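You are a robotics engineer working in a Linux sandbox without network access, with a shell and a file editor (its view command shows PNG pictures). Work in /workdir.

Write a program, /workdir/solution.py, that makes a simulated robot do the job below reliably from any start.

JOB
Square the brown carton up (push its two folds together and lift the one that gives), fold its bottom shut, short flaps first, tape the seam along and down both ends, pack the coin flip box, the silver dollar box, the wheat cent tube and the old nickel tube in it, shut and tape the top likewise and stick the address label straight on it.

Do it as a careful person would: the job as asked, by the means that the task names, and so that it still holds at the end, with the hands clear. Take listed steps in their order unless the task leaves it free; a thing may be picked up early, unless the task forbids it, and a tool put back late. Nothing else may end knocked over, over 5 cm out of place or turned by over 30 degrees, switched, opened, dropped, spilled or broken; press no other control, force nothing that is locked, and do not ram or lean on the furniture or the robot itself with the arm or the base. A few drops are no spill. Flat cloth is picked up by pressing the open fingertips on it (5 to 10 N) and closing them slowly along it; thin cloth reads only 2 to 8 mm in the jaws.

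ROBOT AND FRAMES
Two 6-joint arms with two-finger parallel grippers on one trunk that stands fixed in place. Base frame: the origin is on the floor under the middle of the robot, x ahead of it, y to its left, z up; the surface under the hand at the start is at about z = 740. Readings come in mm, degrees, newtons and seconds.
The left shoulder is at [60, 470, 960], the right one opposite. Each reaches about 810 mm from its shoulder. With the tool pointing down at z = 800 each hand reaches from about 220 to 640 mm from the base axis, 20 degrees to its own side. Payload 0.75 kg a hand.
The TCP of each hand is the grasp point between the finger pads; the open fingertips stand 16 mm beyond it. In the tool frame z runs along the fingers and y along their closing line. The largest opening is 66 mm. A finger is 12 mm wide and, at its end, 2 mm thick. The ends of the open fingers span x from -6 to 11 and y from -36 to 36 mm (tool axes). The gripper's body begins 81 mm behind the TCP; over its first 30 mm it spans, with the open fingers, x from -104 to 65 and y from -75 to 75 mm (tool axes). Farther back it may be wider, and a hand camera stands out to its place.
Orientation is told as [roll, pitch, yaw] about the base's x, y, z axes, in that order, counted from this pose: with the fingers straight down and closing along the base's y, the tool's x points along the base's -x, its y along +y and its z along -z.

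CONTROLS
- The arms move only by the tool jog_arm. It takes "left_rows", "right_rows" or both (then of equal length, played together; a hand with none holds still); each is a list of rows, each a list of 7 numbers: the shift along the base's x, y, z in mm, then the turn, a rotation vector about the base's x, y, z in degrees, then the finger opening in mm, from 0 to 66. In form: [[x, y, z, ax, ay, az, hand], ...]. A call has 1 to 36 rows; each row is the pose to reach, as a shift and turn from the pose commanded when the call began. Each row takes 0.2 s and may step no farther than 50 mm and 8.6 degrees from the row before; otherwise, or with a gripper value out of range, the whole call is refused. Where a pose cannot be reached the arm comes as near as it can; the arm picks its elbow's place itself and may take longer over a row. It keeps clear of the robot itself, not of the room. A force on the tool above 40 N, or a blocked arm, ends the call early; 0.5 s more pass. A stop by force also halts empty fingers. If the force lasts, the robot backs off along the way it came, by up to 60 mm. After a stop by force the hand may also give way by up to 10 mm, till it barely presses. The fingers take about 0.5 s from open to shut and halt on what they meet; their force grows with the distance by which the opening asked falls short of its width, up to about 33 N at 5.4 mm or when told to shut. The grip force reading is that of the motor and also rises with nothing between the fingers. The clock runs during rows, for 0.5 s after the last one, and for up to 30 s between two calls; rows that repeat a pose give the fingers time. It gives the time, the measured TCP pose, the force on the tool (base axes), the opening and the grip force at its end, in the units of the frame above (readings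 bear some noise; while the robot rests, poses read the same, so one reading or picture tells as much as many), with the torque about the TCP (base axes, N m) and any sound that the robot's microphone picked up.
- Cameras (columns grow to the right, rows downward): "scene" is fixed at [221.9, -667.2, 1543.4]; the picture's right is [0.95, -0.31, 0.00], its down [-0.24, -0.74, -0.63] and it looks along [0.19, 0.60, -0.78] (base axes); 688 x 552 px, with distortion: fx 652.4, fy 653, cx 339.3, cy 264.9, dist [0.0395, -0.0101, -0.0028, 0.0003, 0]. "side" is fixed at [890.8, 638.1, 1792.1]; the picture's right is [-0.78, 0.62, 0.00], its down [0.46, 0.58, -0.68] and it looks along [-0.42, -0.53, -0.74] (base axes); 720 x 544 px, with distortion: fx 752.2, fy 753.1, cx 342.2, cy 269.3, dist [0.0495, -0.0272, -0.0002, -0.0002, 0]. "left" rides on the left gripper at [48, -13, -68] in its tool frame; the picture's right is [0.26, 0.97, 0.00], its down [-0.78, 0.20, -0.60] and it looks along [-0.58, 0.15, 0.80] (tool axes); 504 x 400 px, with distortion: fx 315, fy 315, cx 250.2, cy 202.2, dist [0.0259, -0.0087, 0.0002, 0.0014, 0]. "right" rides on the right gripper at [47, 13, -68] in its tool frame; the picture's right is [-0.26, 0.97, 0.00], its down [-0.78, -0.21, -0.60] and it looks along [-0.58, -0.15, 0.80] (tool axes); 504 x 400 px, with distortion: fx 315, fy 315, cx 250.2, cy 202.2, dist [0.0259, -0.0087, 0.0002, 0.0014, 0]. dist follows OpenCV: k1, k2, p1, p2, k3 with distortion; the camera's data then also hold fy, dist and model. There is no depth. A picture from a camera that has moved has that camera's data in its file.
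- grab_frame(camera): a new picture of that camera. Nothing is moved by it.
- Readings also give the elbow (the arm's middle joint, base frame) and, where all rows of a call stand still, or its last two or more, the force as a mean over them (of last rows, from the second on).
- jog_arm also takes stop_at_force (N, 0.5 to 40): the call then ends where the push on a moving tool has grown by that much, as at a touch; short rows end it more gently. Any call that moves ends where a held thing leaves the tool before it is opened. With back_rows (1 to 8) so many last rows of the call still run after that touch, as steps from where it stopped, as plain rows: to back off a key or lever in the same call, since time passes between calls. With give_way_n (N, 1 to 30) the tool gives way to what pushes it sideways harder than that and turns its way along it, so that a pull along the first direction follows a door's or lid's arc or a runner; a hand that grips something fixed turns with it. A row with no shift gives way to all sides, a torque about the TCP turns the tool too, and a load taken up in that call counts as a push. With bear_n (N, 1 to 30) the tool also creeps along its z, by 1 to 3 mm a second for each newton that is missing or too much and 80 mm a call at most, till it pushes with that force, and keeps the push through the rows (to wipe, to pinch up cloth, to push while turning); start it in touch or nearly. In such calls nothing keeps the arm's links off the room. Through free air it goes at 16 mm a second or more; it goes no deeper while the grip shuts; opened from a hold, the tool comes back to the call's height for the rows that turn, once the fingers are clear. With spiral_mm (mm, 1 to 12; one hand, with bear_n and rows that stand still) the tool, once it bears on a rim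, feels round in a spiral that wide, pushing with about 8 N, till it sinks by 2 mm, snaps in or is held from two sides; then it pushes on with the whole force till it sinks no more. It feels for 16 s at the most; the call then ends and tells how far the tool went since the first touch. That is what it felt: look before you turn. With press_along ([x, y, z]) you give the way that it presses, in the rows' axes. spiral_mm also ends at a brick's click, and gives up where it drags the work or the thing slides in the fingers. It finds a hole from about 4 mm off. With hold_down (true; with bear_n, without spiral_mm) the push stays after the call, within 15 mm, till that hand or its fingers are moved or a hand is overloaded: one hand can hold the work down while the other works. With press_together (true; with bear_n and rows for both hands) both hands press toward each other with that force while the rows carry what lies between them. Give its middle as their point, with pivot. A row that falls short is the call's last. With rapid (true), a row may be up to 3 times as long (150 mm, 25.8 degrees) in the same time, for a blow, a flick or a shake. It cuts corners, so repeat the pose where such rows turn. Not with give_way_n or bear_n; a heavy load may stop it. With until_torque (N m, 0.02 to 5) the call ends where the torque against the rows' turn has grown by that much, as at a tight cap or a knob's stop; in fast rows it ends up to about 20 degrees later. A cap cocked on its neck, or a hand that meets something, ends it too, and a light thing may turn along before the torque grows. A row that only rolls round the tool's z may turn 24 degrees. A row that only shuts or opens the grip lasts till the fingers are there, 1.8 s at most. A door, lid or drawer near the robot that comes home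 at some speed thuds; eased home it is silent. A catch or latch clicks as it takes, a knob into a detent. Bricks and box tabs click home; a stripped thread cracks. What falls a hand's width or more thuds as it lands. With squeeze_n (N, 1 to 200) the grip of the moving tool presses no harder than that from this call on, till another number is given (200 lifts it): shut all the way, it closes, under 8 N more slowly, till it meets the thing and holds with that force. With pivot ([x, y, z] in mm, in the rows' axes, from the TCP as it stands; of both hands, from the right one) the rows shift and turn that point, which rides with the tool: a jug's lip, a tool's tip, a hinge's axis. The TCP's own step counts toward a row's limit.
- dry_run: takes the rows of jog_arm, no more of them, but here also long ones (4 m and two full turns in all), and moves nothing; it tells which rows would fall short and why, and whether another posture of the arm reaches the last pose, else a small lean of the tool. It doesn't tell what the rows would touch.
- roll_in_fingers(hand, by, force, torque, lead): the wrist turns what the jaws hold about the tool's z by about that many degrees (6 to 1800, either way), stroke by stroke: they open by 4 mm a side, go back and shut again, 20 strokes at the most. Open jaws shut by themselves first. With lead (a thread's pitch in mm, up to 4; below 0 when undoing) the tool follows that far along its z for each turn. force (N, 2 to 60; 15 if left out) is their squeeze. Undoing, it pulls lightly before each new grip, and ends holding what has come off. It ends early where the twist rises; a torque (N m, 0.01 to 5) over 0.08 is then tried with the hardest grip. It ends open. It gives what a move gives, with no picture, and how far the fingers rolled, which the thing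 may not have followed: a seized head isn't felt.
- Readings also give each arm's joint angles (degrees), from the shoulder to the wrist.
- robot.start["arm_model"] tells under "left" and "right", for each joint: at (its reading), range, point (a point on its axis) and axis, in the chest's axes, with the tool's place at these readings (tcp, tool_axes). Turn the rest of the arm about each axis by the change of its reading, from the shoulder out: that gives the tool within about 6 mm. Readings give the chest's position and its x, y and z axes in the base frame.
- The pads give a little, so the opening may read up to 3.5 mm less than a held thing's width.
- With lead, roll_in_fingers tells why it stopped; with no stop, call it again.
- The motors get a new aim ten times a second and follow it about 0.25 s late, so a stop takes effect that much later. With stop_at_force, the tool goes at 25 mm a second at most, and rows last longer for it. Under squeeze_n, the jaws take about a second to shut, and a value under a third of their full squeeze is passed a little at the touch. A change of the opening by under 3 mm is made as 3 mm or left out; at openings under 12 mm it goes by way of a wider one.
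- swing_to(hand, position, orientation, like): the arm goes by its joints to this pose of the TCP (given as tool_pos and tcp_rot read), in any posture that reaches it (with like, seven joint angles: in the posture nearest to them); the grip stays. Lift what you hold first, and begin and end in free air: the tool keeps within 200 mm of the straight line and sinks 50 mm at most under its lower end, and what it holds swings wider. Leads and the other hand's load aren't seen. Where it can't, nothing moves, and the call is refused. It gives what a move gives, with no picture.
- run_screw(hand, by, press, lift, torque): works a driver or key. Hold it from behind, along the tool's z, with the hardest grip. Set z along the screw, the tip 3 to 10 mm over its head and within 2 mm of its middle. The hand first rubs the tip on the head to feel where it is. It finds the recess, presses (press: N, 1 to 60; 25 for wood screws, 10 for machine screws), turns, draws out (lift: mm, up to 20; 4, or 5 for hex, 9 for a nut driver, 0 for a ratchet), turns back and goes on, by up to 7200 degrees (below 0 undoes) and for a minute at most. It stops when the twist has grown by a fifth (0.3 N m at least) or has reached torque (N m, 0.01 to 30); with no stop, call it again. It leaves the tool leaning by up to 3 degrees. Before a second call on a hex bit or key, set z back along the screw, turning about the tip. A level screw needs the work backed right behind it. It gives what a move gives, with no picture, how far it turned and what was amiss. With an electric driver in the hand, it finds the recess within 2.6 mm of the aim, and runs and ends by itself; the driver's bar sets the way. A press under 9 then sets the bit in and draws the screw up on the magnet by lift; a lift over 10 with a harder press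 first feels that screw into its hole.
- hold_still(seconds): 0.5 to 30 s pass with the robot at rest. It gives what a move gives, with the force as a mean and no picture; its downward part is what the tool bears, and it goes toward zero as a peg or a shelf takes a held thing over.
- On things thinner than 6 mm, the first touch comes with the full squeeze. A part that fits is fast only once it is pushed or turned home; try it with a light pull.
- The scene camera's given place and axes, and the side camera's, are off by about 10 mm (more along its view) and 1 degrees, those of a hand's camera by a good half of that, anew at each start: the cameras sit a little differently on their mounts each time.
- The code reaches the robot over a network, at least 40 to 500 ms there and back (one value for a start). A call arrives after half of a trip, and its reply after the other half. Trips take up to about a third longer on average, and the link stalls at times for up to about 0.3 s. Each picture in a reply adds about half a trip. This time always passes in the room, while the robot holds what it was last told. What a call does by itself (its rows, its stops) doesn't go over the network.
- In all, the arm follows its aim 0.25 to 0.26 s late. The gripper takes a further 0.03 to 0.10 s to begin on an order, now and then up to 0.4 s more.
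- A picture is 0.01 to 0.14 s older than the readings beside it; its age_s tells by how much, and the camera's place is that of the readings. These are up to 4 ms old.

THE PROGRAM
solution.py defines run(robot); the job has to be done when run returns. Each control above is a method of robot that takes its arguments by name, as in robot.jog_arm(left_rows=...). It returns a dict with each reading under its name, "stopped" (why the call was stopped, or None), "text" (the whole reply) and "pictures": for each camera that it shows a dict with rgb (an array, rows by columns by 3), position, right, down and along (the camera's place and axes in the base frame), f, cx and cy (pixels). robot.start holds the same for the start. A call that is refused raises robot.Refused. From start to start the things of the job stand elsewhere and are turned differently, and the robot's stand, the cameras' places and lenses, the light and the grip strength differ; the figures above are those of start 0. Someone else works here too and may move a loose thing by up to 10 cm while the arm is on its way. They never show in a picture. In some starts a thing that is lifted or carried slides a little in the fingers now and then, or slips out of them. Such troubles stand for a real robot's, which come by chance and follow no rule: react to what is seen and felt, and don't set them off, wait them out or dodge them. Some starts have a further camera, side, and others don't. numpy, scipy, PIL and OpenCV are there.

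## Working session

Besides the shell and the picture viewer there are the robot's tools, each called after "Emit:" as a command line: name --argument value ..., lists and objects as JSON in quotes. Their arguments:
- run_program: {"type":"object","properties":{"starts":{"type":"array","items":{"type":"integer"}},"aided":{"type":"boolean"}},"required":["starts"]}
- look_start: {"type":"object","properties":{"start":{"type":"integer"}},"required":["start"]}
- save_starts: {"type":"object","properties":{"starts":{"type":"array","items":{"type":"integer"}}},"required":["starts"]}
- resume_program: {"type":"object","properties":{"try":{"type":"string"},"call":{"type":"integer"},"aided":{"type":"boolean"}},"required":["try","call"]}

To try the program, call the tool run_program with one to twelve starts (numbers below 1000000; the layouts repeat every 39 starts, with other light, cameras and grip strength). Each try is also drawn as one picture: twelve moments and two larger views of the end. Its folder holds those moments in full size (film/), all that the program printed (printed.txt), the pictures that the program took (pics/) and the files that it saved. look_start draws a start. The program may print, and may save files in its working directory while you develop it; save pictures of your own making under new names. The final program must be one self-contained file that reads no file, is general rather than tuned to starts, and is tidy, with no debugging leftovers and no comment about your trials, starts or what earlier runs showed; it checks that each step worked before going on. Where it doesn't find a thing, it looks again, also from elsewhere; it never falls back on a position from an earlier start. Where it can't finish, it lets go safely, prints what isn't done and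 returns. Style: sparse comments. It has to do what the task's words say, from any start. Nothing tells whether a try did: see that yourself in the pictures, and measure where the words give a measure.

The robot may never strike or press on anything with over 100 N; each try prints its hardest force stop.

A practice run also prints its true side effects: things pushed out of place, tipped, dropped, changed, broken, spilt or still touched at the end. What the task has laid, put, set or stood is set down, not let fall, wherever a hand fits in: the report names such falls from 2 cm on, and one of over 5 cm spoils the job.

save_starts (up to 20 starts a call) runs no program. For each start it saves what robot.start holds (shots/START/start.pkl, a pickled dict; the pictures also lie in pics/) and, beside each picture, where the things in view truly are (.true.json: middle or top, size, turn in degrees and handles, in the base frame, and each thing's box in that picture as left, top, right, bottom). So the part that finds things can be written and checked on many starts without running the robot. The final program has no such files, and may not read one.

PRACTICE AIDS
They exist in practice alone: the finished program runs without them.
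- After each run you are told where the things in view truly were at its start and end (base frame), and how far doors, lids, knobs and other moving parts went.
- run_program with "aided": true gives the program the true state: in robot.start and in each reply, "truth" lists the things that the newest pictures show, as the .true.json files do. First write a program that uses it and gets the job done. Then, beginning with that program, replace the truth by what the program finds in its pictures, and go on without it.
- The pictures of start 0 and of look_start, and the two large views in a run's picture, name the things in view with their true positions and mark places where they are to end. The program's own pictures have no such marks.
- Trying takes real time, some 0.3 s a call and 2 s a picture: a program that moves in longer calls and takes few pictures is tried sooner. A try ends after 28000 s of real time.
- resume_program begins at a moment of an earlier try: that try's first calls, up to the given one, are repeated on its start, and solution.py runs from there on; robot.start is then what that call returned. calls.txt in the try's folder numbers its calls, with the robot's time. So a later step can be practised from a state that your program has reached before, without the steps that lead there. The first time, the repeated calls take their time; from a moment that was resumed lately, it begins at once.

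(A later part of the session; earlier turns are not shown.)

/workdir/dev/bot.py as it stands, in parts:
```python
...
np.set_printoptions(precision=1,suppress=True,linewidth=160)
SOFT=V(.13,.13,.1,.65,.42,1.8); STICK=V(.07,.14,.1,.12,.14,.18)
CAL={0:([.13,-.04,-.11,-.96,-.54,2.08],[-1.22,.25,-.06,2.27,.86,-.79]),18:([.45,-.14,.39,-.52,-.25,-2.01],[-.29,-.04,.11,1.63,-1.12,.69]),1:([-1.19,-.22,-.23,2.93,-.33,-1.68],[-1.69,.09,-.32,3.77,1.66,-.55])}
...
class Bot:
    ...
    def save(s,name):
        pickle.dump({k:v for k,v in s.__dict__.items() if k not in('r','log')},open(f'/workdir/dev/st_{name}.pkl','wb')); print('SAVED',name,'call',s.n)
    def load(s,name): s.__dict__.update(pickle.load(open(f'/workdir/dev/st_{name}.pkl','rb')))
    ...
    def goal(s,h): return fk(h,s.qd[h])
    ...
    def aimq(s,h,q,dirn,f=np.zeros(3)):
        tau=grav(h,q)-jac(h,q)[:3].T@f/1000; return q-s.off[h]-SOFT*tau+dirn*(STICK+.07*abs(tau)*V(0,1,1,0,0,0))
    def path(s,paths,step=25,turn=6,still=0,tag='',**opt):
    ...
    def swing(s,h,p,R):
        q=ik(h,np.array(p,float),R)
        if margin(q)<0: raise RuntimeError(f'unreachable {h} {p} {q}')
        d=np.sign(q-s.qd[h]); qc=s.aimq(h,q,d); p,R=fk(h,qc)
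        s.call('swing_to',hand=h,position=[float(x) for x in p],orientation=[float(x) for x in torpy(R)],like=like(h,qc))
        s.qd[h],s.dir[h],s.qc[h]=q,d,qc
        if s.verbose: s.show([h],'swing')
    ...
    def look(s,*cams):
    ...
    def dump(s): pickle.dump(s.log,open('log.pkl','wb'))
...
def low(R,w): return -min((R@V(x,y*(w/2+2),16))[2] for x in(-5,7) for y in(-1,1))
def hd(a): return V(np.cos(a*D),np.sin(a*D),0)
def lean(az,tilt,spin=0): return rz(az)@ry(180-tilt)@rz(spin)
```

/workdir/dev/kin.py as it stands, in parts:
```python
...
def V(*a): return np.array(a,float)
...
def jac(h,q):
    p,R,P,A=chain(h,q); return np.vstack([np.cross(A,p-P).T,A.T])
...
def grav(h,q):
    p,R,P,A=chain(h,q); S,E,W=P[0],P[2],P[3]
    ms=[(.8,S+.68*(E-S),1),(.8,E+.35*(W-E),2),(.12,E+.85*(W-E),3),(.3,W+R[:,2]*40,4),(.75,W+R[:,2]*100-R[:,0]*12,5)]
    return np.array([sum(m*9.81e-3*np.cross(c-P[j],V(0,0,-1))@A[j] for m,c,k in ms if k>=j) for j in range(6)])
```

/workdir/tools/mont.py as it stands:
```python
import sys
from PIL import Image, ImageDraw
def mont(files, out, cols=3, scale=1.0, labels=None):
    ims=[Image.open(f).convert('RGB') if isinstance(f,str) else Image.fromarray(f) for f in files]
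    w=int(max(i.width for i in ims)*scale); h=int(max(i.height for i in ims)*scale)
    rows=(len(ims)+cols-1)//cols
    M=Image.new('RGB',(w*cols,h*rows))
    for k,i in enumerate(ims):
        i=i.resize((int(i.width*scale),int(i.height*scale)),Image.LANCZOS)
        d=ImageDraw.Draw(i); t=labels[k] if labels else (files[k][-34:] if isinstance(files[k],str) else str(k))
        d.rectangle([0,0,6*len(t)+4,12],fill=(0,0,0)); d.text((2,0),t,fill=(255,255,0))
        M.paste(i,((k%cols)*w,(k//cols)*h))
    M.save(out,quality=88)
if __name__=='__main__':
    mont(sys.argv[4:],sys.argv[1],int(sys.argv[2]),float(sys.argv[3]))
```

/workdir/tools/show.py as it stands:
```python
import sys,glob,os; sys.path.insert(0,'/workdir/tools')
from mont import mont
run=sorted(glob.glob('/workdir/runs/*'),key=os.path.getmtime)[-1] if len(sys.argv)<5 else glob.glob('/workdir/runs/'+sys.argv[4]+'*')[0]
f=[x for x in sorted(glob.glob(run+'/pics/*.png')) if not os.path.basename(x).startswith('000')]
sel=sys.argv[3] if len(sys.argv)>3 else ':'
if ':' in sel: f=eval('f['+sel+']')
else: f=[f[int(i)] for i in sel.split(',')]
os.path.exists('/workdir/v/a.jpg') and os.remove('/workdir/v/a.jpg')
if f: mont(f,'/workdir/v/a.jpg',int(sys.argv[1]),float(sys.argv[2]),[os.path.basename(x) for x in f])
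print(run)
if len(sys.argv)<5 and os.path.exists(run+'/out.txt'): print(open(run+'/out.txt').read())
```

View /workdir/start0/pics/000_scene.png

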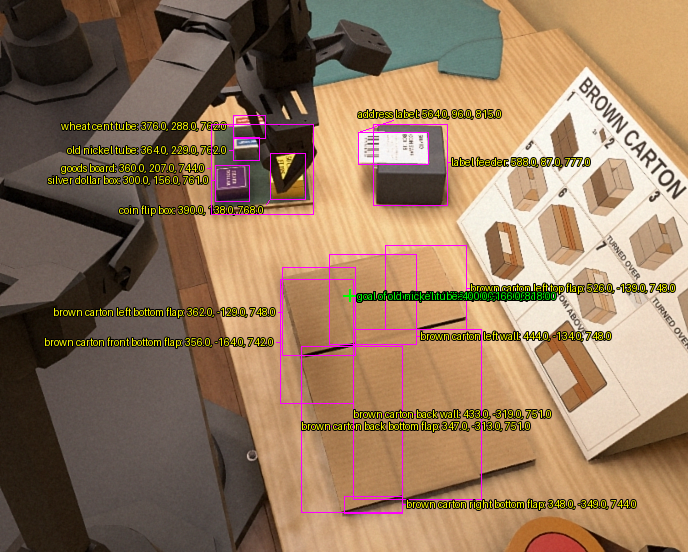

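View /workdir/start0/pics/000_side.png

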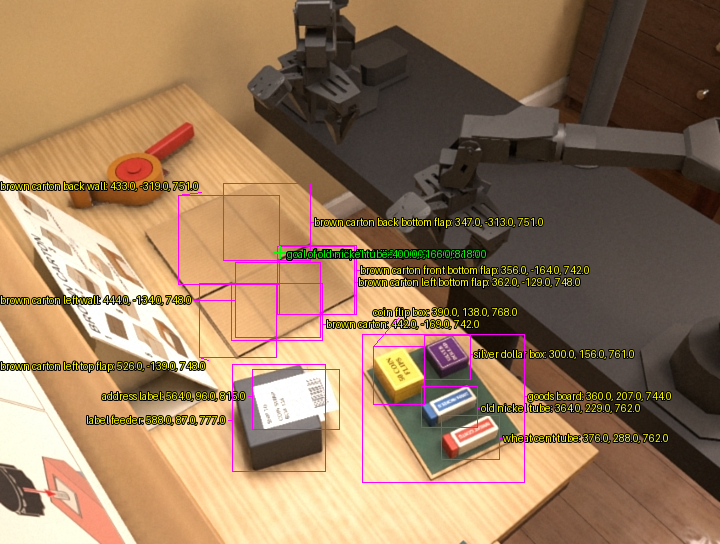

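```bash
cd /workdir; ls runs runs/008_start0 runs/009_start0 runs/010_start0; cat runs/008_start0/out.txt | cut -c1-220; cat runs/009_start0/out.txt | cut -c1-220;  cat runs/010_start0/out.txt | cut -c1-220; python3 -c "
import json
for t in json.load(open('shots/0/pics/000_scene.true.json')): print(t)
" | cut -c1-330
```

```text
runs:
003_start0
004_start0
005_start0
005_start1
005_start18
006_start18
007_start0
008_start0
009_start0
010_start0
011_start0

runs/008_start0:
calls.txt
film
film.png
log.pkl
out.txt
pics
printed.txt
solution.py

runs/009_start0:
calls.txt
film
film.png
out.txt
pics
printed.txt
solution.py

runs/010_start0:
calls.txt
film
film.png
log.pkl
out.txt
pics
printed.txt
solution.py
[-46.3  64.6  48.1 -34.8  47.5  66.7]
#1 t2.3 swing l p[450.4 -30.4 848.1] e[-0.3 -0.3  1. ] re[-0.1  0.1 -0.2] F[-6.1  5.4  1.5] w66.0 g0.1 
#2 t4.2 swing r p[ 426.  -429.1  853.1] e[0.4 0.  0.2] re[-0.1 -0.   0.3] F[ 1.1 -0.2  2.3] w66.0 g0.1 
#3 t5.5  l p[450.5 -30.2 778.4] e[-0.3 -0.1  1.3] re[ 0.   0.1 -0.1] F[-1.6  1.6  2.5] w40.1 g0.0 
#3 t5.5  r p[ 425.8 -429.9  783.3] e[ 0.1 -0.8  0.3] re[-0.2  0.1  0.1] F[ 1.1 -1.   1.4] w40.1 g0.1 
#4 t6.7  l p[450.4 -30.  760.3] e[-0.4  0.1  1.2] re[ 0.1  0.3 -0.1] F[-5.1  4.7  2.1] w40.1 g0.0 
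#4 t6.7  r p[ 426.4 -429.5  764.3] e[ 0.8 -0.3  0.3] re[ 0.  -0.4 -0. ] F[ 0.7 -0.   1.4] w40.1 g0.1 
#5 t8.3  l p[450.5 -45.4 759.6] e[ 0.7 -0.3  1.5] re[-0.3  0.1  0.4] F[-5.4  6.   2.1] w40.1 g0.2 
#5 t8.3  r p[ 426.3 -414.3  763.6] e[-0.3 -1.2 -0.4] re[0.  0.1 0. ] F[ 1.5 -0.3  0.6] w40.1 g0.1 
#8 LOOK brown carton[442, -166, 742] y-94 t0, bb=0, bt=0, bw=178, lb=0, lt=0, lw=2, rb=-0, rt=-0, rw=2
#9 t10.8 th10 r p[ 427.2 -412.   786.9] e[ 0.3 -2.8 -0.7] re[-0.1 -0.  -0.2] F[ 4.3 -1.9 -4.1] w40.1 g0.6 
#10 LOOK brown carton[443, -163, 748] y-93 t3, bb=0, bt=0, bw=178, lb=0, lt=0, lw=2, rb=-0, rt=-0, rw=2
#11 t12.9 th25 r p[ 428.4 -407.3  821.9] e[ 0.9 -8.9 -0.5] re[-0.5  0.1 -0.8] F[-0.2 -4.9 -3. ] w40.5 g1.6 
#12 LOOK brown carton[444, -161, 758] y-94 t9, bb=0, bt=0, bw=178, lb=0, lt=0, lw=2, rb=-0, rt=-0, rw=2
#13 t15.1 th45 r p[ 429.5 -374.7  861.2] e[ 0.2 -3.6 -0.1] re[-0.2 -0.2 -0.5] F[-0.2 -2.2 -3. ] w40.1 g0.6 
#14 LOOK brown carton[447, -156, 776] y-94 t18, bb=0, bt=0, bw=178, lb=0, lt=0, lw=2, rb=-0, rt=-0, rw=2
#15 t17.3 th70 r p[ 431.3 -323.   890.1] e[-1.1 -1.5 -1.3] re[-0.2  0.4 -0.2] F[ 0.3 -0.5 -3.1] w40.1 g0.2 
#16 LOOK brown carton[448, -150, 792] y-93 t27, bb=0, bt=0, bw=178, lb=0, lt=0, lw=2, rb=-0, rt=-0, rw=2
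#17 t19.5 th90 r p[ 445.8 -295.6  899.7] e[ 10.5 -19.6   2.2] re[-0.4 -1.  -2.2] F[ -4.2 -10.7   6.4] w40.5 g1.6 
#18 LOOK brown carton[453, -143, 797] y-92 t31, bb=0, bt=0, bw=178, lb=0, lt=0, lw=2, rb=-0, rt=-0, rw=2
#19 t21.0  r p[ 432.5 -315.6  935.8] e[-0.2  0.3 -1.7] re[ 0.2  0.3 -0.1] F[ 0.8 -0.2 -3.4] w40.1 g0.2 
#20 LOOK brown carton[448, -146, 802] y-93 t33, bb=0, bt=0, bw=178, lb=0, lt=0, lw=2, rb=-0, rt=-0, rw=2
#22 LOOK brown carton[448, -146, 802] y-93 t33, bb=0, bt=0, bw=178, lb=0, lt=0, lw=2, rb=-0, rt=-0, rw=2
#9 t10.4 d141 r p[ 427.1 -411.1  763.4] e[ 0.2 -5.9 -1.5] re[-0.1  0.2 -0.8] F[ 2.9 -3.  -2.7] w40.5 g1.4 
#9 t10.4 d141 l p[450.5 -45.  759.7] e[0.7 0.1 1.6] re[-0.3  0.1  0.4] F[-5.7  6.5  3. ] w40.1 g0.0 
#10 LOOK brown carton[443, -163, 742] y-94 t0, bb=0, bt=0, bw=178, lb=0, lt=0, lw=2, rb=-0, rt=-0, rw=2
#11 t12.2 d135 r p[ 428.4 -408.9  764.8] e[ 1.1 -9.7 -1.2] re[-0.2 -0.  -1. ] F[ 3.5 -4.5 -3.8] w40.5 g2.0 
#11 t12.2 d135 l p[452.5 -43.6 759.6] e[2.7 1.5 1.5] re[-0.2  0.1  0.5] F[-5.4  6.8  3.9] w40.1 g0.8 
#12 LOOK brown carton[444, -161, 742] y-94 t0, bb=0, bt=0, bw=178, lb=0, lt=0, lw=2, rb=-0, rt=-0, rw=2
#13 t14.0 d129 r p[ 429.4 -406.   765.2] e[  1.7 -12.9  -1.8] re[-0.3 -0.1 -1.3] F[ 2.8 -6.  -3.4] w40.8 g2.7 
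#13 t14.0 d129 l p[455.  -41.3 759.6] e[5.2 3.8 1.5] re[-0.1  0.   0.5] F[-5.8  8.2  5.3] w40.1 g0.1 
#14 LOOK brown carton[446, -159, 742] y-94 t0, bb=0, bt=0, bw=178, lb=0, lt=0, lw=2, rb=-0, rt=-0, rw=2
#15 t15.8 d123 r p[ 429.4 -403.7  766.3] e[  1.3 -16.5  -1.7] re[-0.3  0.1 -1.9] F[ 0.8 -7.5 -3.3] w41.1 g3.5 
#15 t15.8 d123 l p[457.3 -39.4 759.8] e[7.5 5.7 1.7] re[0.  0.  0.6] F[-5.5  9.6  5.5] w40.5 g0.4 
#16 LOOK brown carton[448, -157, 743] y-94 t0, bb=0, bt=0, bw=178, lb=0, lt=0, lw=2, rb=-0, rt=-0, rw=2
#17 t17.5 d117 r p[ 431.7 -401.2  766.9] e[  3.2 -20.   -2. ] re[-0.6 -0.  -2.2] F[ 0.5 -9.1 -3.8] w41.1 g4.2 
#17 t17.5 d117 l p[460.3 -36.9 759.8] e[10.5  8.2  1.7] re[ 0.1 -0.   0.9] F[-5.4 10.   5.6] w40.5 g0.4 
#18 LOOK brown carton[451, -154, 743] y-94 t1, bb=0, bt=0, bw=178, lb=0, lt=0, lw=2, rb=-0, rt=-0, rw=2
#19 t19.3 d111 r p[ 433.  -399.4  769.1] e[  4.2 -24.2  -1.9] re[-0.7 -0.1 -2.5] F[ -0.3 -10.7  -3.9] w41.5 g4.8 
#19 t19.3 d111 l p[462.4 -35.5 759.9] e[12.6  9.5  1.8] re[ 0.1 -0.1  1. ] F[-4.7 10.8  6.1] w40.5 g0.9 
#20 LOOK brown carton[452, -153, 743] y-95 t1, bb=0, bt=0, bw=178, lb=0, lt=0, lw=2, rb=-0, rt=-0, rw=2
#21 t21.1 d105 r p[ 434.4 -396.6  771.6] e[  5.2 -27.3  -1.4] re[-0.6 -0.2 -3. ] F[  0.1 -12.2  -3.4] w41.5 g5.8 
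#21 t21.1 d105 l p[465.6 -32.9 759.5] e[15.8 12.1  1.4] re[ 0.1 -0.2  1.2] F[-4.4 11.3  7.2] w40.5 g0.9 
#22 LOOK brown carton[455, -151, 744] y-95 t1, bb=0, bt=0, bw=178, lb=0, lt=0, lw=2, rb=-0, rt=-0, rw=2
#24 LOOK brown carton[455, -151, 744] y-95 t1, bb=0, bt=0, bw=178, lb=0, lt=0, lw=2, rb=-0, rt=-0, rw=2
#9 t10.2 F6 r p[ 426.  -412.   763.9] e[-0.6 -0.8 -1.1] re[ 0.1  0.5 -0.5] F[ 1.8 -1.5 -3.2] w40.1 g1.3 
#9 t10.2 F6 l p[450.3 -47.3 760.8] e[ 0.5 -2.2  2.7] re[-0.4  0.1  0.2] F[-5.8  6.7  2.4] w40.1 g0.0 
#10 LOOK brown carton[442, -164, 742] y-94 t0, bb=0, bt=0, bw=178, lb=0, lt=0, lw=2, rb=-0, rt=-0, rw=2
#11 t11.8 F12 r p[ 426.6 -412.   764.4] e[ 0.  -0.9 -0.6] re[ 0.3  0.3 -0.6] F[ 4.  -3.7 -4.3] w40.5 g2.2 
#11 t11.8 F12 l p[452.  -47.9 761.1] e[ 2.3 -2.9  3. ] re[-0.9 -0.3  0.2] F[1.3 2.1 1.7] w40.1 g0.4 
#12 LOOK brown carton[443, -164, 742] y-94 t0, bb=0, bt=0, bw=178, lb=0, lt=0, lw=2, rb=-0, rt=-0, rw=2
#13 t13.3 F16 r p[ 426.5 -412.   764.6] e[-0.1 -0.9 -0.4] re[ 0.4  0.3 -0.8] F[ 4.1 -4.  -3.8] w40.5 g2.4 
#13 t13.3 F16 l p[452.2 -47.9 761. ] e[ 2.4 -2.9  2.9] re[-0.9 -0.1  0.5] F[-0.4  4.5  2.8] w40.1 g0.2 
#14 LOOK brown carton[443, -164, 742] y-94 t0, bb=0, bt=0, bw=178, lb=0, lt=0, lw=2, rb=-0, rt=-0, rw=2
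#15 t14.9 F20 r p[ 426.7 -410.8  764.7] e[ 0.2  0.3 -0.2] re[ 0.6  0.3 -0.9] F[ 3.3 -4.6 -3.8] w40.8 g2.7 
#15 t14.9 F20 l p[452.8 -48.8 762.7] e[ 3.  -3.8  4.6] re[-1.1 -0.1  0.6] F[-2.7  7.   2.7] w40.1 g0.6 
#16 LOOK brown carton[444, -163, 742] y-94 t0, bb=0, bt=0, bw=178, lb=0, lt=0, lw=2, rb=-0, rt=-0, rw=2
#17 t16.5 F24 r p[ 425.6 -409.9  765.5] e[-1.   1.2  0.5] re[ 1.   0.5 -1. ] F[ 2.1 -5.4 -3.3] w40.8 g2.6 
#17 t16.5 F24 l p[452.4 -49.9 764.4] e[ 2.6 -4.9  6.3] re[-1.2 -0.   0.5] F[-4.7  9.   2.5] w40.1 g0.2 
#18 LOOK brown carton[443, -162, 742] y-94 t0, bb=0, bt=0, bw=178, lb=0, lt=0, lw=2, rb=-0, rt=-0, rw=2
#19 t18.1 F28 r p[ 426.1 -408.9  767.1] e[-0.4  2.2  1.1] re[ 1.1  0.5 -1.1] F[ 3.1 -6.  -4.3] w40.8 g3.2 
#19 t18.1 F28 l p[453.2 -52.5 766.2] e[ 3.4 -7.4  8. ] re[-1.9  0.2  1.2] F[-0.4  6.1  5.6] w40.1 g1.1 
#20 LOOK brown carton[444, -161, 743] y-94 t1, bb=0, bt=0, bw=178, lb=0, lt=0, lw=2, rb=-0, rt=-0, rw=2
#21 t19.8 F32 r p[ 423.  -398.5  769. ] e[-3.6 12.6  2. ] re[ 1.8  1.2 -0.2] F[ 2.4 -2.2 -3.4] w40.1 g0.8 
#21 t19.8 F32 l p[441.7 -62.5 768. ] e[ -8.1 -17.5   9.9] re[-2.3  0.2 -0. ] F[-2.9  4.9  2. ] w40.1 g0.0 
#22 LOOK brown carton[440, -150, 743] y-94 t1, bt=0, bw=178, fb=0, lb=0, lt=0, lw=2, rb=-0, rt=-0, rw=2
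#23 t21.6 F32 r p[ 423.9 -398.   776.1] e[-2.7 13.2  1.1] re[ 1.8  0.9 -0.2] F[ 3.6 -1.2 -4.6] w40.1 g0.9 
#23 t21.6 F32 l p[441.2 -63.  768.4] e[ -8.6 -18.   10.3] re[-2.4  0.3 -0.1] F[-1.9  3.7  2.8] w40.1 g0.1 
#24 LOOK brown carton[440, -150, 745] y-94 t2, bw=178, fb=0, ft=0, lb=0, lt=0, lw=2, rb=-0, rt=-0, rw=2
#27 LOOK brown carton[440, -150, 745] y-94 t2, bw=178, fb=0, ft=0, lb=0, lt=0, lw=2, rb=-0, rt=-0, rw=2
time_s
things
```

```bash
cd /workdir; python3 - <<'E'
import re
s=open('dev/bot.py').read()
s=s.replace("SOFT=V(.13,.13,.1,.65,.42,1.8);","SOFT=V(.13,.13,.1,.65,.42,1.8); KF=V(.76,.21,.21,.9,.43,2.);")
s=s.replace("tau=grav(h,q)-jac(h,q)[:3].T@f/1000; return q-s.off[h]-SOFT*tau+dirn*(STICK+.07*abs(tau)*V(0,1,1,0,0,0))",
"tau=grav(h,q); return q-s.off[h]-SOFT*tau+KF*(jac(h,q)[:3].T@f/1000)+dirn*(STICK+.07*abs(tau)*V(0,1,1,0,0,0))")
open('dev/bot.py','w').write(s)
E
cat runs/008_start0/solution.py; cat runs/011_start0/out.txt | head -40 | cut -c1-150; python3 -c "
import json
for t in json.load(open('shots/0/pics/000_side.true.json'))['things']: print({k:v for k,v in t.items() if k not in ('box',)})
" | cut -c1-400
```

```text
import sys; sys.path.insert(0,'/workdir/dev')
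from bot import *
def run(robot):
    b=Bot(robot,0)
    c=V(442,-169,740); a=hd(-93.6); t=np.cross(Z,a)
    L=c-110*a; H=c+110*a
    RL=lean(-93.6,35)
    say(ik('left',L+15*Z,RL))
    def RR(tl): return frame(-a*np.sin(tl*D)-Z*np.cos(tl*D),Z)
    w=40
    def rt(tip,tl=25): R=RR(tl); return (tip+R[:,1]*(w/2)-R[:,2]*16,R,w)
    def lt(tip): p=tip-RL[:,2]*16; p[2]=tip[2]+low(RL,40); return (p,RL,40)
    b.swing('left',*lt(L-20*a+90*Z)[:2]); b.swing('right',*rt(H+162*a+90*Z)[:2])
    b.path({'left':[lt(L-20*a+20*Z)],'right':[rt(H+162*a+20*Z)]})
    b.path({'left':[lt(L-20*a+2*Z)],'right':[rt(H+162*a+1*Z)]},still=2)
    b.path({'left':[lt(L-5*a+1*Z)],'right':[rt(H+146*a+1*Z)]},step=6,still=2)
    b.look('side','left','right'); b.save('a')
    th0=0
    for th in(10,25,45,70,90):
        P=[rt(H+(144-th_/90*6)*(a*np.cos(th_*D)+Z*np.sin(th_*D))+(0*a-6*Z)*th_/90,25+20*th_/90) for th_ in np.linspace(th0,th,6)[1:]]
        b.path({'right':P},still=2,tag=f'th{th}'); th0=th; b.look('side')
    b.save('b')
    b.rel('right',40*(a+Z)); b.look('side'); b.call('hold_still',seconds=3); b.look('side')
    b.dump()
right 6 6.4 [1.06, 0.14, 2.22]
right 3 2.7 [0.79, -0.05, 1.84]
right 1 1.3 [0.14, -0.23, 2.29]
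right -1 -0.9 [0.04, -0.23, 2.68]
right -3 -1.6 [-2.63, -0.64, 10.5]
right -6 -1.9 [-6.79, -0.72, 25.0]
(0, 0, -12) [-5.29, -0.71, 32.25] [-0.4 -1.1  4. ] None
(0, 0, -22) None [-0.1  0.7  4.4] stopped in row 5 (right hand): the force on the tool passed its limit at 47 N (the readings are from after the stop)
(12, 0, -22) [-18.65, 2.14, 32.27] [0.5 0.1 4.1] None
(0, 12, -22) None [0.2 0.6 4.5] stopped in row 3 (right hand): the force on the tool passed its limit at 42 N (the readings are from after the stop); 
(-12, 0, -22) [9.47, 0.36, 30.53] [0.3 0.5 4.1] None
(0, -12, -22) [-5.49, 9.33, 29.4] [ 0.2 -0.2  4.1] None
(8, 8, -22) [-14.95, -4.4, 34.61] [0.6 0.2 4.1] None
(-8, -8, -22) [3.74, 7.94, 35.66] [ 0.3 -0.1  4. ] None
(0, 0, -15) [-6.7, 1.32, 28.62] [0.4 0.1 4.2] None
(0, 0, 0) [-7.07, 0.41, 17.3] [0.3 0.2 4.4] None
right 6 5.6 [-0.38, -1.18, 1.61]
right 3 2.1 [-1.18, -2.3, 2.15]
right 1 0.9 [-0.78, -0.9, 2.35]
right -1 0.5 [-1.05, -2.67, 4.03]
right -3 0.5 [-3.57, -5.94, 9.6]
right -6 0.5 [-6.0, -9.91, 15.89]
(0, 0, -12) [-4.56, -7.28, 23.47] [-1.1  1.3  6.3] None
(0, 0, -22) [-4.77, -6.66, 32.28] [-1.4  1.2  6.2] None
(12, 0, -22) [-14.47, -4.44, 30.39] [-1.2  0.9  6. ] None
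(0, 12, -22) None [-1.   2.   6.3] None
(-12, 0, -22) None [-1.   2.   6.3] None
(0, -12, -22) [-15.94, -1.99, 27.4] [-1.   0.7  5.5] None
(8, 8, -22) None [0.3 3.5 6.6] stopped in row 5 (right hand): the force on the tool passed its limit at 40 N (the readings are from after the stop); t
(-8, -8, -22) None [-0.1  2.7  6. ] None
(0, 0, -15) [-2.64, -3.42, 4.43] [0.3 2.7 6. ] None
(0, 0, 0) [-0.04, 0.1, -3.22] [ 6.1  9.7 11.1] None
left 6 5.5 [-1.45, 1.91, 2.02]
left 3 1.9 [-4.46, 5.59, 3.32]
left 1 1.9 [-4.4, 5.4, 4.98]
left -1 1.9 [-6.26, 7.49, 7.81]
left -3 1.6 [-8.57, 10.42, 12.58]
left -6 1.6 [-9.57, 11.74, 13.62]
(0, 0, -12) [-5.05, 6.47, 21.1] [ 0.4 -0.5  7.7] None
(0, 0, -22) [-4.25, 5.8, 30.34] [ 0.5 -0.4  7.7] None
{'name': 'brown carton', 'centre': [442.0, -169.0, 742.0], 'size': [220.0, 96.0, 4.0], 'yaw': -94.0, 'tilt': 0, 'foot_top_z': [740.0, 743.0]}
{'name': 'coin flip box', 'centre': [390.0, 138.0, 768.0], 'size': [70.0, 54.0, 40.0], 'yaw': -101.0, 'tilt': 0, 'foot_top_z': [748.0, 788.0]}
{'name': 'brown carton inside', 'top': [400.0, -166.0, 818.0], 'size': [208.0, 138.0], 'yaw': -94.0}
{'name': 'silver dollar box', 'centre': [300.0, 156.0, 761.0], 'size': [54.0, 54.0, 26.0], 'yaw': -101.0, 'tilt': 0, 'foot_top_z': [748.0, 774.0]}
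{'name': 'wheat cent tube', 'centre': [376.0, 288.0, 762.0], 'size': [28.0, 85.0, 28.0], 'yaw': -101.0, 'tilt': 0, 'foot_top_z': [748.0, 776.0]}
{'name': 'old nickel tube', 'centre': [364.0, 229.0, 762.0], 'size': [28.0, 85.0, 28.0], 'yaw': -101.0, 'tilt': 0, 'foot_top_z': [748.0, 776.0]}
{'name': 'address label', 'centre': [564.0, 96.0, 815.0], 'size': [76.0, 114.0, 0.0], 'yaw': -111.0, 'tilt': 0, 'foot_top_z': [814.0, 816.0]}
{'name': 'goods board', 'centre': [360.0, 207.0, 744.0], 'size': [220.0, 170.0, 8.0], 'yaw': -101.0, 'tilt': 0, 'foot_top_z': [740.0, 748.0]}
{'name': 'brown carton left bottom flap', 'centre': [362.0, -129.0, 748.0], 'handles': [[331.0, -151.0, 749.0]], 'moves': 'turns', 'axis': [-0.06, -1.0, 0.03], 'pivot': [400.0, -131.0, 748.0], 'now': 0.0, 'shut_open': [90.0, 0.0]}
{'name': 'brown carton front bottom flap', 'centre': [356.0, -164.0, 742.0], 'handles': [[328.0, -126.0, 742.0]], 'moves': 'turns', 'axis': [0.06, 1.0, 0.0], 'pivot': [394.0, -166.0, 742.0], 'now': 0.0, 'shut_open': [90.0, 0.0]}
{'name': 'brown carton left wall', 'centre': [444.0, -134.0, 748.0], 'moves': 'turns', 'axis': [-1.0, 0.06, 0.0], 'pivot': [440.0, -209.0, 749.0], 'now': 2.0, 'shut_open': [90.0, 0.0]}
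{'name': 'brown carton back bottom flap', 'centre': [347.0, -313.0, 751.0], 'handles': [[315.0, -347.0, 751.0]], 'moves': 'turns', 'axis': [-0.06, -1.0, 0.0], 'pivot': [385.0, -316.0, 751.0], 'now': 0.0, 'shut_open': [90.0, 0.0]}
{'name': 'brown carton back wall', 'centre': [433.0, -319.0, 751.0], 'moves': 'turns', 'axis': [-1.0, 0.06, 0.0], 'pivot': [426.0, -428.0, 749.0], 'now': 178.0, 'shut_open': [90.0, 0.0]}
{'name': 'label feeder', 'centre': [588.0, 87.0, 777.0], 'size': [120.0, 118.0, 75.0], 'yaw': -111.0, 'tilt': 0, 'foot_top_z': [740.0, 815.0]}
{'name': 'brown carton left top flap', 'centre': [526.0, -139.0, 748.0], 'handles': [[556.0, -141.0, 748.0]], 'moves': 'turns', 'axis': [0.06, 1.0, -0.03], 'pivot': [488.0, -137.0, 748.0], 'now': 0.0, 'shut_open': [90.0, 0.0]}
{'name': 'brown carton right bottom flap', 'centre': [348.0, -349.0, 744.0], 'handles': [[320.0, -323.0, 744.0]], 'moves': 'turns', 'axis': [0.06, 1.0, -0.03], 'pivot': [387.0, -351.0, 744.0], 'now': -0.0, 'shut_open': [90.0, 0.0]}
```

```bash
cd /workdir; cat > solution.py <<'E'
import sys; sys.path.insert(0,'/workdir/dev')
from bot import *
def run(robot):
    b=Bot(robot,0)
    c=V(442,-169,740); a=hd(-93.6); t=np.cross(Z,a)
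    L=c-110*a; Rf=c+260*a
    sh=-75*a
    w=40
    R=lean(-93.6,0); R2=lean(86.4,0)
    def tp(tip,R): p=tip-R[:,2]*16; p[2]=tip[2]+low(R,w); return (p,R,w)
    L2=L+sh
    b.swing('left',*tp(L2-20*a+90*Z,R)[:2]); b.swing('right',*tp(Rf+20*a+90*Z,R2)[:2])
    b.path({'left':[tp(L2-8*a+20*Z,R)],'right':[tp(Rf+20*a+20*Z,R2)]})
    b.path({'left':[tp(L2-8*a+0*Z,R)],'right':[tp(Rf+20*a+1*Z,R2)]},still=2)
    b.path({'right':[tp(Rf+sh+6*a+1*Z,R2)]},step=10,still=2)
    b.look('side','left','right','scene'); b.save('a')
    gl=b.goal('left'); gr=b.goal('right')
    for F in(6,12,18,24,30):
        b.path({'left':[(*gl,w,a*F-Z*4)],'right':[(*gr,w,-a*F)]},still=2,tag=f'F{F}'); b.look('side')
    for dz in(5,10,20,30):
        b.path({'left':[(*gl,w,a*F-Z*4)],'right':[(gr[0]+dz*Z,gr[1],w,-a*F)]},still=2,tag=f'dz{dz}'); b.look('side')
    b.look('scene','left','right')
    b.dump()
E
```

```text
(no output)
```

Emit:
run_program --starts '[0]' --aided true

```text
start 0: the program crashed; ended at 18 s after 16 calls; force stops 0; side effects: swap carton back is still touched; swap carton left is still touched; picture: runs/012_start0/film.png
truly, at the start (base frame, mm): brown carton middle [442.0, -169.0, 742.0], turned -94.0 degrees; coin flip box middle [390.0, 138.0, 768.0], turned -101.0 degrees; brown carton inside top [400.0, -166.0, 818.0], turned -94.0 degrees; silver dollar box middle [300.0, 156.0, 761.0], turned -101.0 degrees; wheat cent tube middle [376.0, 288.0, 762.0], turned -101.0 degrees; old nickel tube middle [364.0, 229.0, 762.0], turned -101.0 degrees; address label middle [564.0, 96.0, 815.0], turned -111.0 degrees; goods board middle [360.0, 207.0, 744.0], turned -101.0 degrees; brown carton left bottom flap middle [362.0, -129.0, 748.0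], turned to 0.0 degrees (shut 90.0, open 0.0); brown carton front bottom flap middle [356.0, -164.0, 742.0], turned to 0.0 degrees (shut 90.0, open 0.0); brown carton left wall middle [444.0, -134.0, 748.0], turned to 2.0 degrees (shut 90.0, open 0.0); brown carton back bottom flap middle [347.0, -313.0, 751.0], turned to 0.0 degrees (shut 90.0, open 0.0); brown carton back wall middle [433.0, -319.0, 751.0], turned to 178.0 degrees (shut 90.0, open 0.0); label feeder middle [588.0, 87.0, 777.0], turned -111.0 degrees; brown carton left top flap middle [526.0, -139.0, 748.0], turned to 0.0 degrees (shut 90.0, open 0.0); brown carton right bottom flap middle [348.0, -349.0, 744.0], turned to -0.0 degrees (shut 90.0, open 0.0)
truly, at the end (base frame, mm): brown carton middle [444.0, -87.0, 742.0], turned -93.0 degrees; coin flip box middle [390.0, 138.0, 768.0], turned -101.0 degrees; brown carton inside top [402.0, -85.0, 818.0], turned -93.0 degrees; silver dollar box middle [300.0, 156.0, 761.0], turned -101.0 degrees; wheat cent tube middle [376.0, 288.0, 762.0], turned -101.0 degrees; old nickel tube middle [364.0, 229.0, 762.0], turned -101.0 degrees; address label middle [564.0, 96.0, 815.0], turned -111.0 degrees; brown carton left wall middle [446.0, -52.0, 748.0], turned to 2.0 degrees (shut 90.0, open 0.0); brown carton right wall middle [434.0, -272.0, 744.0], turned to 2.0 degrees (shut 90.0, open 0.0); brown carton left top flap middle [529.0, -56.0, 748.0], turned to 0.0 degrees (shut 90.0, open 0.0); brown carton back wall middle [436.0, -237.0, 751.0], turned to 178.0 degrees (shut 90.0, open 0.0); brown carton right top flap middle [517.0, -276.0, 744.0], turned to -0.0 degrees (shut 90.0, open 0.0); brown carton right bottom flap middle [352.0, -267.0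, 744.0], turned to -0.0 degrees (shut 90.0, open 0.0); brown carton left bottom flap middle [364.0, -47.0, 748.0], turned to 0.0 degrees (shut 90.0, open 0.0); brown carton front top flap middle [531.0, -92.0, 742.0], turned to 0.0 degrees (shut 90.0, open 0.0); brown carton back top flap middle [523.0, -241.0, 751.0], turned to 0.0 degrees (shut 90.0, open 0.0)
truly, parts that move: brown carton left bottom flap turns from 90 (shut) to 0 (open) degrees: 0 at the start, 0 to 0 on the way, 0 at the end; brown carton front bottom flap turns from 90 (shut) to 0 (open) degrees: 0 at the start, 0 to 0 on the way, 0 at the end; brown carton left wall turns from 90 (shut) to 0 (open) degrees: 2 at the start, 2 to 2 on the way, 2 at the end; brown carton back bottom flap turns from 90 (shut) to 0 (open) degrees: 0 at the start, 0 to 0 on the way, 0 at the end; brown carton back wall turns from 90 (shut) to 0 (open) degrees: 178 at the start, 178 to 178 on the way, 178 at the end; brown carton left top flap turns from 90 (shut) to 0 (open) degrees: 0 at the start, 0 to 0 on the way, 0 at the end; brown carton right bottom flap turns from 90 (shut) to 0 (open) degrees: -0 at the start, -0 to -0 on the way, -0 at the end; brown carton front top flap turns from 90 (shut) to 0 (open) degrees: 0 at the start, 0 to 0 on the way, 0 at the end
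SAVED a call 9
Traceback (most recent call last):
  File "solution.py", line 19, in run
    b.path({'left':[(*gl,w,a*F-Z*4)],'right':[(*gr,w,-a*F)]},still=2,tag=f'F{F}'); b.look('side')
    ~~~~~~^^^^^^^^^^^^^^^^^^^^^^^^^^^^^^^^^^^^^^^^^^^^^^^^^^^^^^^^^^^^^^^^^^^^^^^
  File "/workdir/dev/bot.py", line 67, in path
    if not opt: raise RuntimeError(r['stopped'])
                ^^^^^^^^^^^^^^^^^^^^^^^^^^^^^^^^
RuntimeError: stopped in row 4 (left hand): the arm was blocked (hand on something outside); the commanded pose is now the measured one
```

```bash
cd /workdir; python3 tools/show.py 3 0.7 0,1,2,3,-4,-3,-2,-1 | cut -c1-200
```

```text
/workdir/runs/012_start0
#1 t2.1 swing l p[454.2  36.7 846.9] e[-0.7  1.1  0.9] re[ 0.3  0.1 -0. ] F[-7.3  7.4  0.6] w66.0 g0.1 
#2 t4.7 swing r p[ 424.8 -447.5  846.6] e[0.4 0.9 0.6] re[-0.2 -0.1  0.1] F[0.6 0.1 2.3] w66.0 g0.0 
#3 t6.0  l p[455.9  24.3 777.9] e[1.8 0.7 1.9] re[-0.1 -0.2  0.1] F[-3.   3.8  1.5] w40.1 g0.0 
#3 t6.0  r p[ 424.6 -448.9  775.5] e[ 0.2 -0.5 -0.5] re[-0.1 -0.2  0. ] F[0.8 0.3 2.2] w40.1 g0.0 
#4 t7.2  l p[455.7  24.2 757.7] e[1.6 0.6 1.7] re[-0.1 -0.2  0.1] F[-0.1 -0.1  1.5] w40.1 g0.0 
#4 t7.2  r p[ 423.3 -448.7  756.8] e[-1.1 -0.2 -0.2] re[-0.1  0.1  0.1] F[0.  0.3 1.4] w40.1 g0.1 
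#5 t10.3  r p[ 429.6 -361.1  757.5] e[-0.4 -1.5  0.5] re[-0.3  0.1 -0.2] F[-4.2 -1.8  1.5] w40.1 g0.1 
#9 LOOK brown carton[444, -96, 742] y-93 t0, bb=0, bt=0, bw=178, lb=0, lt=0, lw=2, rb=-0, rt=-0, rw=2
#10 t12.6 F6 l p[455.5  24.3 756.9] e[1.4 0.7 0.9] re[-0.1 -0.1  0. ] F[1.8 5.1 9.9] w40.1 g0.3 
#10 t12.6 F6 r p[ 428.4 -352.6  757.4] e[-1.6  7.1  0.4] re[ 0.  -0.   0.2] F[-3.2 -3.   1.5] w40.1 g0.1 
#11 LOOK brown carton[444, -87, 742] y-93 t0, bt=0, bw=178, ft=0, lb=0, lt=0, lw=2, rb=-0, rt=-0, rw=2
#12 t14.4 F12 l p[455.6  24.2 756.9] e[1.5 0.6 0.9] re[ 0.1 -0.1  0.4] F[-4.  17.1  8.3] w40.1 g0.1 
#12 t14.4 F12 r p[ 428.8 -352.1  757.4] e[-1.2  7.5  0.4] re[ 0.1 -0.1 -0.1] F[-2.1 -7.6  2.2] w40.1 g0.2 
#13 LOOK brown carton[444, -87, 742] y-93 t0, bt=0, bw=178, ft=0, lb=0, lt=0, lw=2, rb=-0, rt=-0, rw=2
#14 t16.1 F18 l p[455.8  24.4 756.9] e[1.7 0.8 0.9] re[-0.  -0.2  0.8] F[ 5.5 13.1 11.6] w40.5 g0.7 
#14 t16.1 F18 r p[ 429.  -351.8  757.3] e[-1.   7.8  0.3] re[ 0.1 -0.1 -0.2] F[ -2.3 -13.1   1.1] w40.1 g0.1 
#15 LOOK brown carton[444, -87, 742] y-93 t0, bt=0, bw=178, ft=0, lb=0, lt=0, lw=2, rb=-0, rt=-0, rw=2
#16 t17.9 F24 l p[455.6  24.3 757.1] e[1.5 0.7 1.1] re[-0.2 -0.3  1.3] F[ 3.9 20.9 10.2] w40.1 g0.6 STOP stopped in row 4 (left hand): the arm was blocked (hand on something outside); the commanded po
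#16 t17.9 F24 r p[ 428.8 -352.   757.2] e[-1.2  7.6  0.2] re[ 0.1 -0.1 -0.2] F[ -2.9 -17.7   2. ] w40.1 g0.1 STOP stopped in row 4 (left hand): the arm was blocked (hand on something outside); the com
```

View /workdir/v/a.jpg

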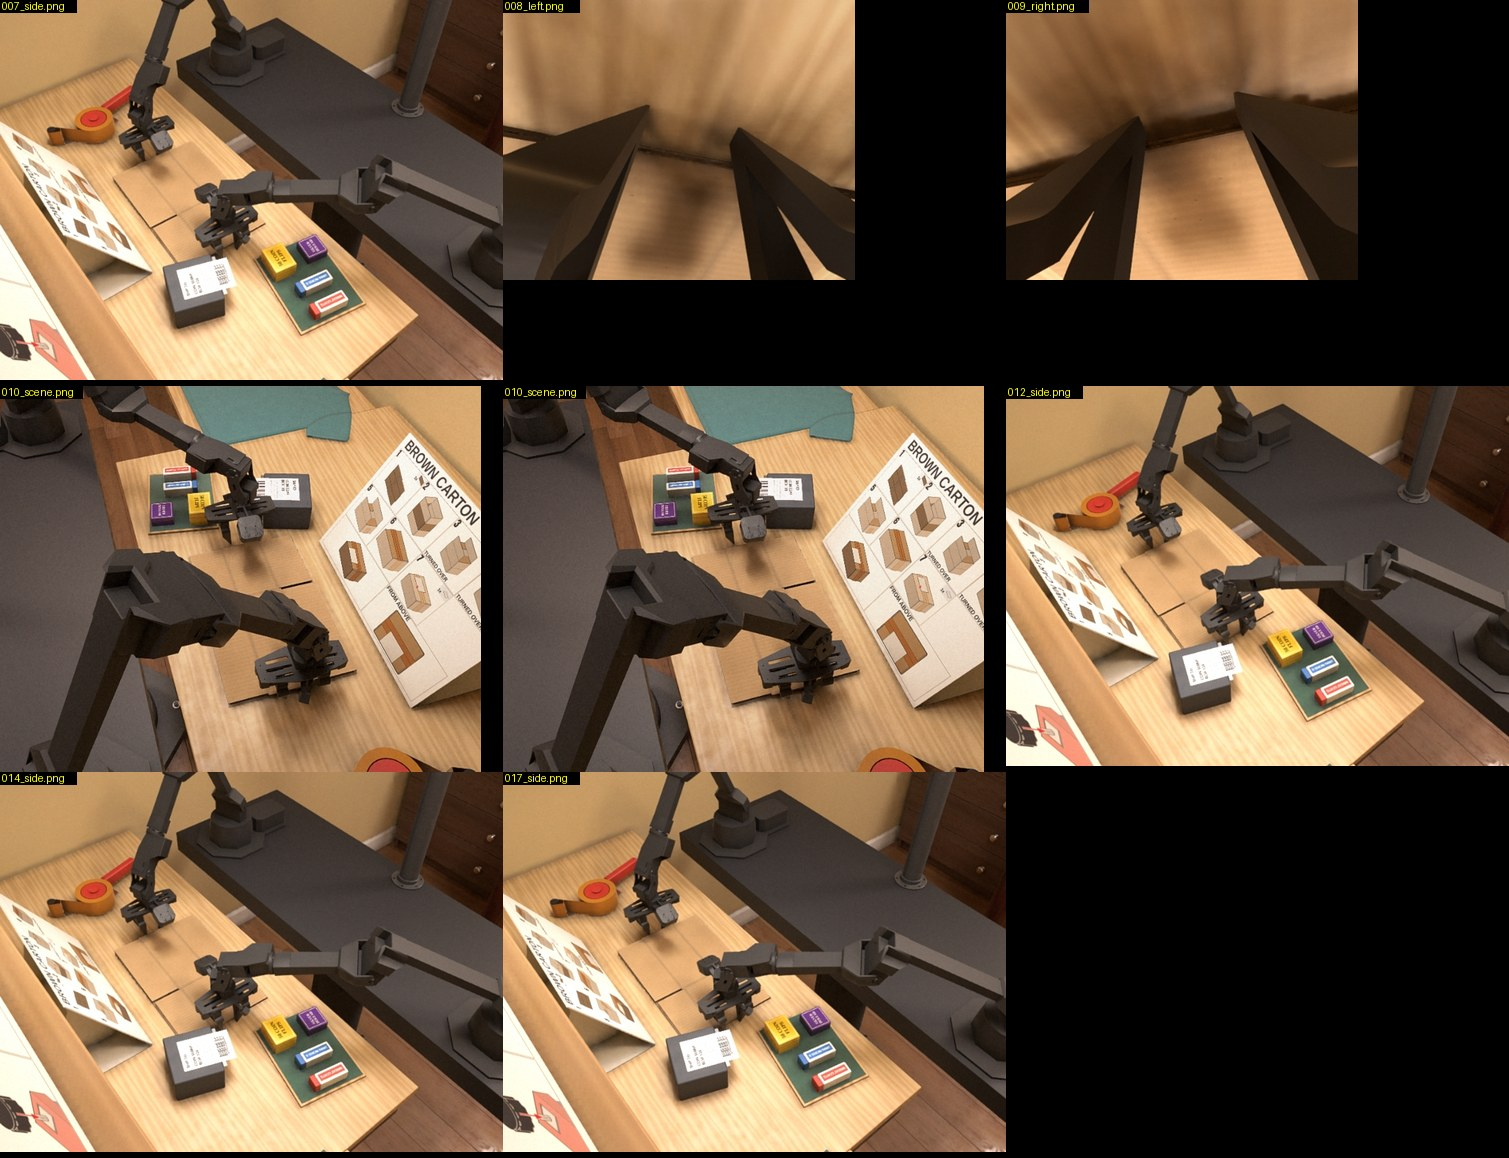

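```bash
cd /workdir; cat > solution.py <<'E'
import sys; sys.path.insert(0,'/workdir/dev')
from bot import *
def run(robot):
    b=Bot(robot,0); b.load('a'); b.last=robot.start
    a=hd(-93.6); w=40
    gl=b.goal('left'); gr=b.goal('right'); gr=(gr[0]-8*a,gr[1])
    F=22
    for F in(10,22):
        b.path({'left':[(*gl,w,a*F*.6-Z*8)],'right':[(*gr,w,-a*F)]},still=2,tag=f'F{F}'); b.look('side')
    for dz in(4,8,14,22,32):
        b.path({'right':[(gr[0]+dz*Z,gr[1],w,-a*F)]},still=2,tag=f'dz{dz}'); b.look('side')
    b.look('scene','left','right')
    b.dump()
E
```

```text
(no output)
```

Emit:
resume_program --try "012_start0" --call 9 --aided true

```text
start 0: the program ran to its end; ended at 23 s after 17 calls; force stops 0; side effects: swap carton back is still touched; swap carton left is still touched; picture: runs/013_start0/film.png
truly, at the start (base frame, mm): brown carton middle [442.0, -169.0, 742.0], turned -94.0 degrees; coin flip box middle [390.0, 138.0, 768.0], turned -101.0 degrees; brown carton inside top [400.0, -166.0, 818.0], turned -94.0 degrees; silver dollar box middle [300.0, 156.0, 761.0], turned -101.0 degrees; wheat cent tube middle [376.0, 288.0, 762.0], turned -101.0 degrees; old nickel tube middle [364.0, 229.0, 762.0], turned -101.0 degrees; address label middle [564.0, 96.0, 815.0], turned -111.0 degrees; goods board middle [360.0, 207.0, 744.0], turned -101.0 degrees; brown carton left bottom flap middle [362.0, -129.0, 748.0], turned to 0.0 degrees (shut 90.0, open 0.0); brown carton front bottom flap middle [356.0, -164.0, 742.0], turned to 0.0 degrees (shut 90.0, open 0.0); brown carton left wall middle [444.0, -134.0, 748.0], turned to 2.0 degrees (shut 90.0, open 0.0); brown carton back bottom flap middle [347.0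, -313.0, 751.0], turned to 0.0 degrees (shut 90.0, open 0.0); brown carton back wall middle [433.0, -319.0, 751.0], turned to 178.0 degrees (shut 90.0, open 0.0); label feeder middle [588.0, 87.0, 777.0], turned -111.0 degrees; brown carton left top flap middle [526.0, -139.0, 748.0], turned to 0.0 degrees (shut 90.0, open 0.0); brown carton right bottom flap middle [348.0, -349.0, 744.0], turned to -0.0 degrees (shut 90.0, open 0.0)
truly, at the end (base frame, mm): brown carton middle [444.0, -86.0, 751.0], turned -93.0 degrees; coin flip box middle [390.0, 138.0, 768.0], turned -101.0 degrees; brown carton inside top [403.0, -77.0, 828.0], turned -93.0 degrees; silver dollar box middle [300.0, 156.0, 761.0], turned -101.0 degrees; wheat cent tube middle [376.0, 288.0, 762.0], turned -101.0 degrees; old nickel tube middle [364.0, 229.0, 762.0], turned -101.0 degrees; address label middle [564.0, 96.0, 815.0], turned -111.0 degrees; brown carton left wall middle [446.0, -51.0, 755.0], turned to 2.0 degrees (shut 90.0, open 0.0); brown carton right wall middle [434.0, -270.0, 770.0], turned to 2.0 degrees (shut 90.0, open 0.0); brown carton left top flap middle [529.0, -55.0, 754.0], turned to 0.0 degrees (shut 90.0, open 0.0); brown carton right top flap middle [517.0, -274.0, 769.0], turned to -0.0 degrees (shut 90.0, open 0.0); brown carton back wall middle [436.0, -234.0, 773.0], turned to 178.0 degrees (shut 90.0, open 0.0); brown carton left bottom flap middle [364.0, -46.0, 755.0], turned to 0.0 degrees (shut 90.0, open 0.0); brown carton right bottom flap middle [352.0, -265.0, 770.0], turned to -0.0 degrees (shut 90.0, open 0.0); brown carton front top flap middle [530.0, -91.0, 751.0], turned to 0.1 degrees (shut 90.0, open 0.0); brown carton back top flap middle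 [522.0, -239.0, 773.0], turned to 0.0 degrees (shut 90.0, open 0.0)
truly, parts that move: brown carton left bottom flap turns from 90 (shut) to 0 (open) degrees: 0 at the start, 0 to 0 on the way, 0 at the end; brown carton front bottom flap turns from 90 (shut) to 0 (open) degrees: 0 at the start, 0 to 0 on the way, 0 at the end; brown carton left wall turns from 90 (shut) to 0 (open) degrees: 2 at the start, 2 to 2 on the way, 2 at the end; brown carton back bottom flap turns from 90 (shut) to 0 (open) degrees: 0 at the start, 0 to 0 on the way, 0 at the end; brown carton back wall turns from 90 (shut) to 0 (open) degrees: 178 at the start, 178 to 178 on the way, 178 at the end; brown carton left top flap turns from 90 (shut) to 0 (open) degrees: 0 at the start, 0 to 0 on the way, 0 at the end; brown carton right bottom flap turns from 90 (shut) to 0 (open) degrees: -0 at the start, -0 to -0 on the way, -0 at the end; brown carton front top flap turns from 90 (shut) to 0 (open) degrees: 0 at the start, 0 to 0.1 on the way, 0.1 at the end
```

```bash
cd /workdir; python3 tools/show.py 2 0.9 -4: | cut -c1-200
```

```text
/workdir/runs/013_start0
#10 t13.0 F10 l p[455.4  24.2 756.8] e[1.3 0.6 0.8] re[ 0.2 -0.   0.7] F[-5.3 12.7 13.5] w40.1 g0.0 
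#10 t13.0 F10 r p[ 430.2 -351.7  757.4] e[-0.3 -0.1  0.4] re[ 0.  -0.1  0.1] F[ -3.5 -10.9   2.9] w40.1 g0.1 
#11 LOOK brown carton[444, -87, 742] y-93 t0, bt=0, bw=178, ft=0, lb=0, lt=0, lw=2, rb=-0, rt=-0, rw=2
#12 t15.2 F22 l p[456.3  24.8 756.3] e[2.2 1.2 0.3] re[ 0.2 -0.   1.7] F[-4.9 19.4 13.2] w40.5 g2.4 
#12 t15.2 F22 r p[ 430.  -350.4  757.4] e[-0.5  1.2  0.4] re[ 0. -0.  0.] F[ -5.5 -21.5   2.6] w40.1 g0.0 
#13 LOOK brown carton[444, -86, 742] y-93 t0, bt=0, bw=178, ft=0, lb=0, lt=0, lw=2, rb=-0, rt=-0, rw=2
#14 t16.6 dz4 r p[ 430.  -350.3  760.1] e[-0.5  1.4 -0.9] re[-0.1  0.  -0.1] F[ -0.5 -19.9  -4.6] w40.1 g0.1 
#15 LOOK brown carton[444, -86, 742] y-93 t0, bt=0, bw=178, ft=0, lb=0, lt=0, lw=2, rb=-0, rt=-0, rw=2
#16 t17.9 dz8 r p[ 430.2 -350.3  763.7] e[-0.3  1.3 -1.3] re[-0.   0.  -0.1] F[ -0.5 -19.2  -4.3] w40.1 g0.1 
#17 LOOK brown carton[444, -86, 744] y-93 t1, bt=0, bw=178, ft=0, lb=0, lt=0, lw=2, rb=-0, rt=-0, rw=2
#18 t19.3 dz14 r p[ 430.1 -350.1  770. ] e[-0.4  1.6 -1. ] re[-0.  0. -0.] F[ -0.5 -18.9  -3.6] w40.1 g0.1 
#19 LOOK brown carton[444, -86, 745] y-93 t2, bt=0, bw=178, ft=0, lb=0, lt=0, lw=2, rb=-0, rt=-0, rw=2
#20 t20.7 dz22 r p[ 429.8 -349.9  777.6] e[-0.7  1.8 -1.4] re[ 0.   0.  -0.1] F[ -0.6 -18.9  -3.4] w40.1 g0.1 
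#21 LOOK brown carton[444, -86, 748] y-93 t3, bt=0, bw=178, ft=0, lb=0, lt=0, lw=2, rb=-0, rt=-0, rw=2
#22 t22.1 dz32 r p[ 429.6 -348.8  789.2] e[-0.9  2.9  0.2] re[-0.   0.2 -0.2] F[ -1.2 -18.4  -2.9] w40.1 g0.1 
#23 LOOK brown carton[444, -86, 751] y-93 t5, bt=0, bw=178, ft=0, lb=0, lt=0, lw=2, rb=-0, rt=-0, rw=2
#26 LOOK brown carton[444, -86, 751] y-93 t5, bt=0, bw=178, ft=0, lb=0, lt=0, lw=2, rb=-0, rt=-0, rw=2
```

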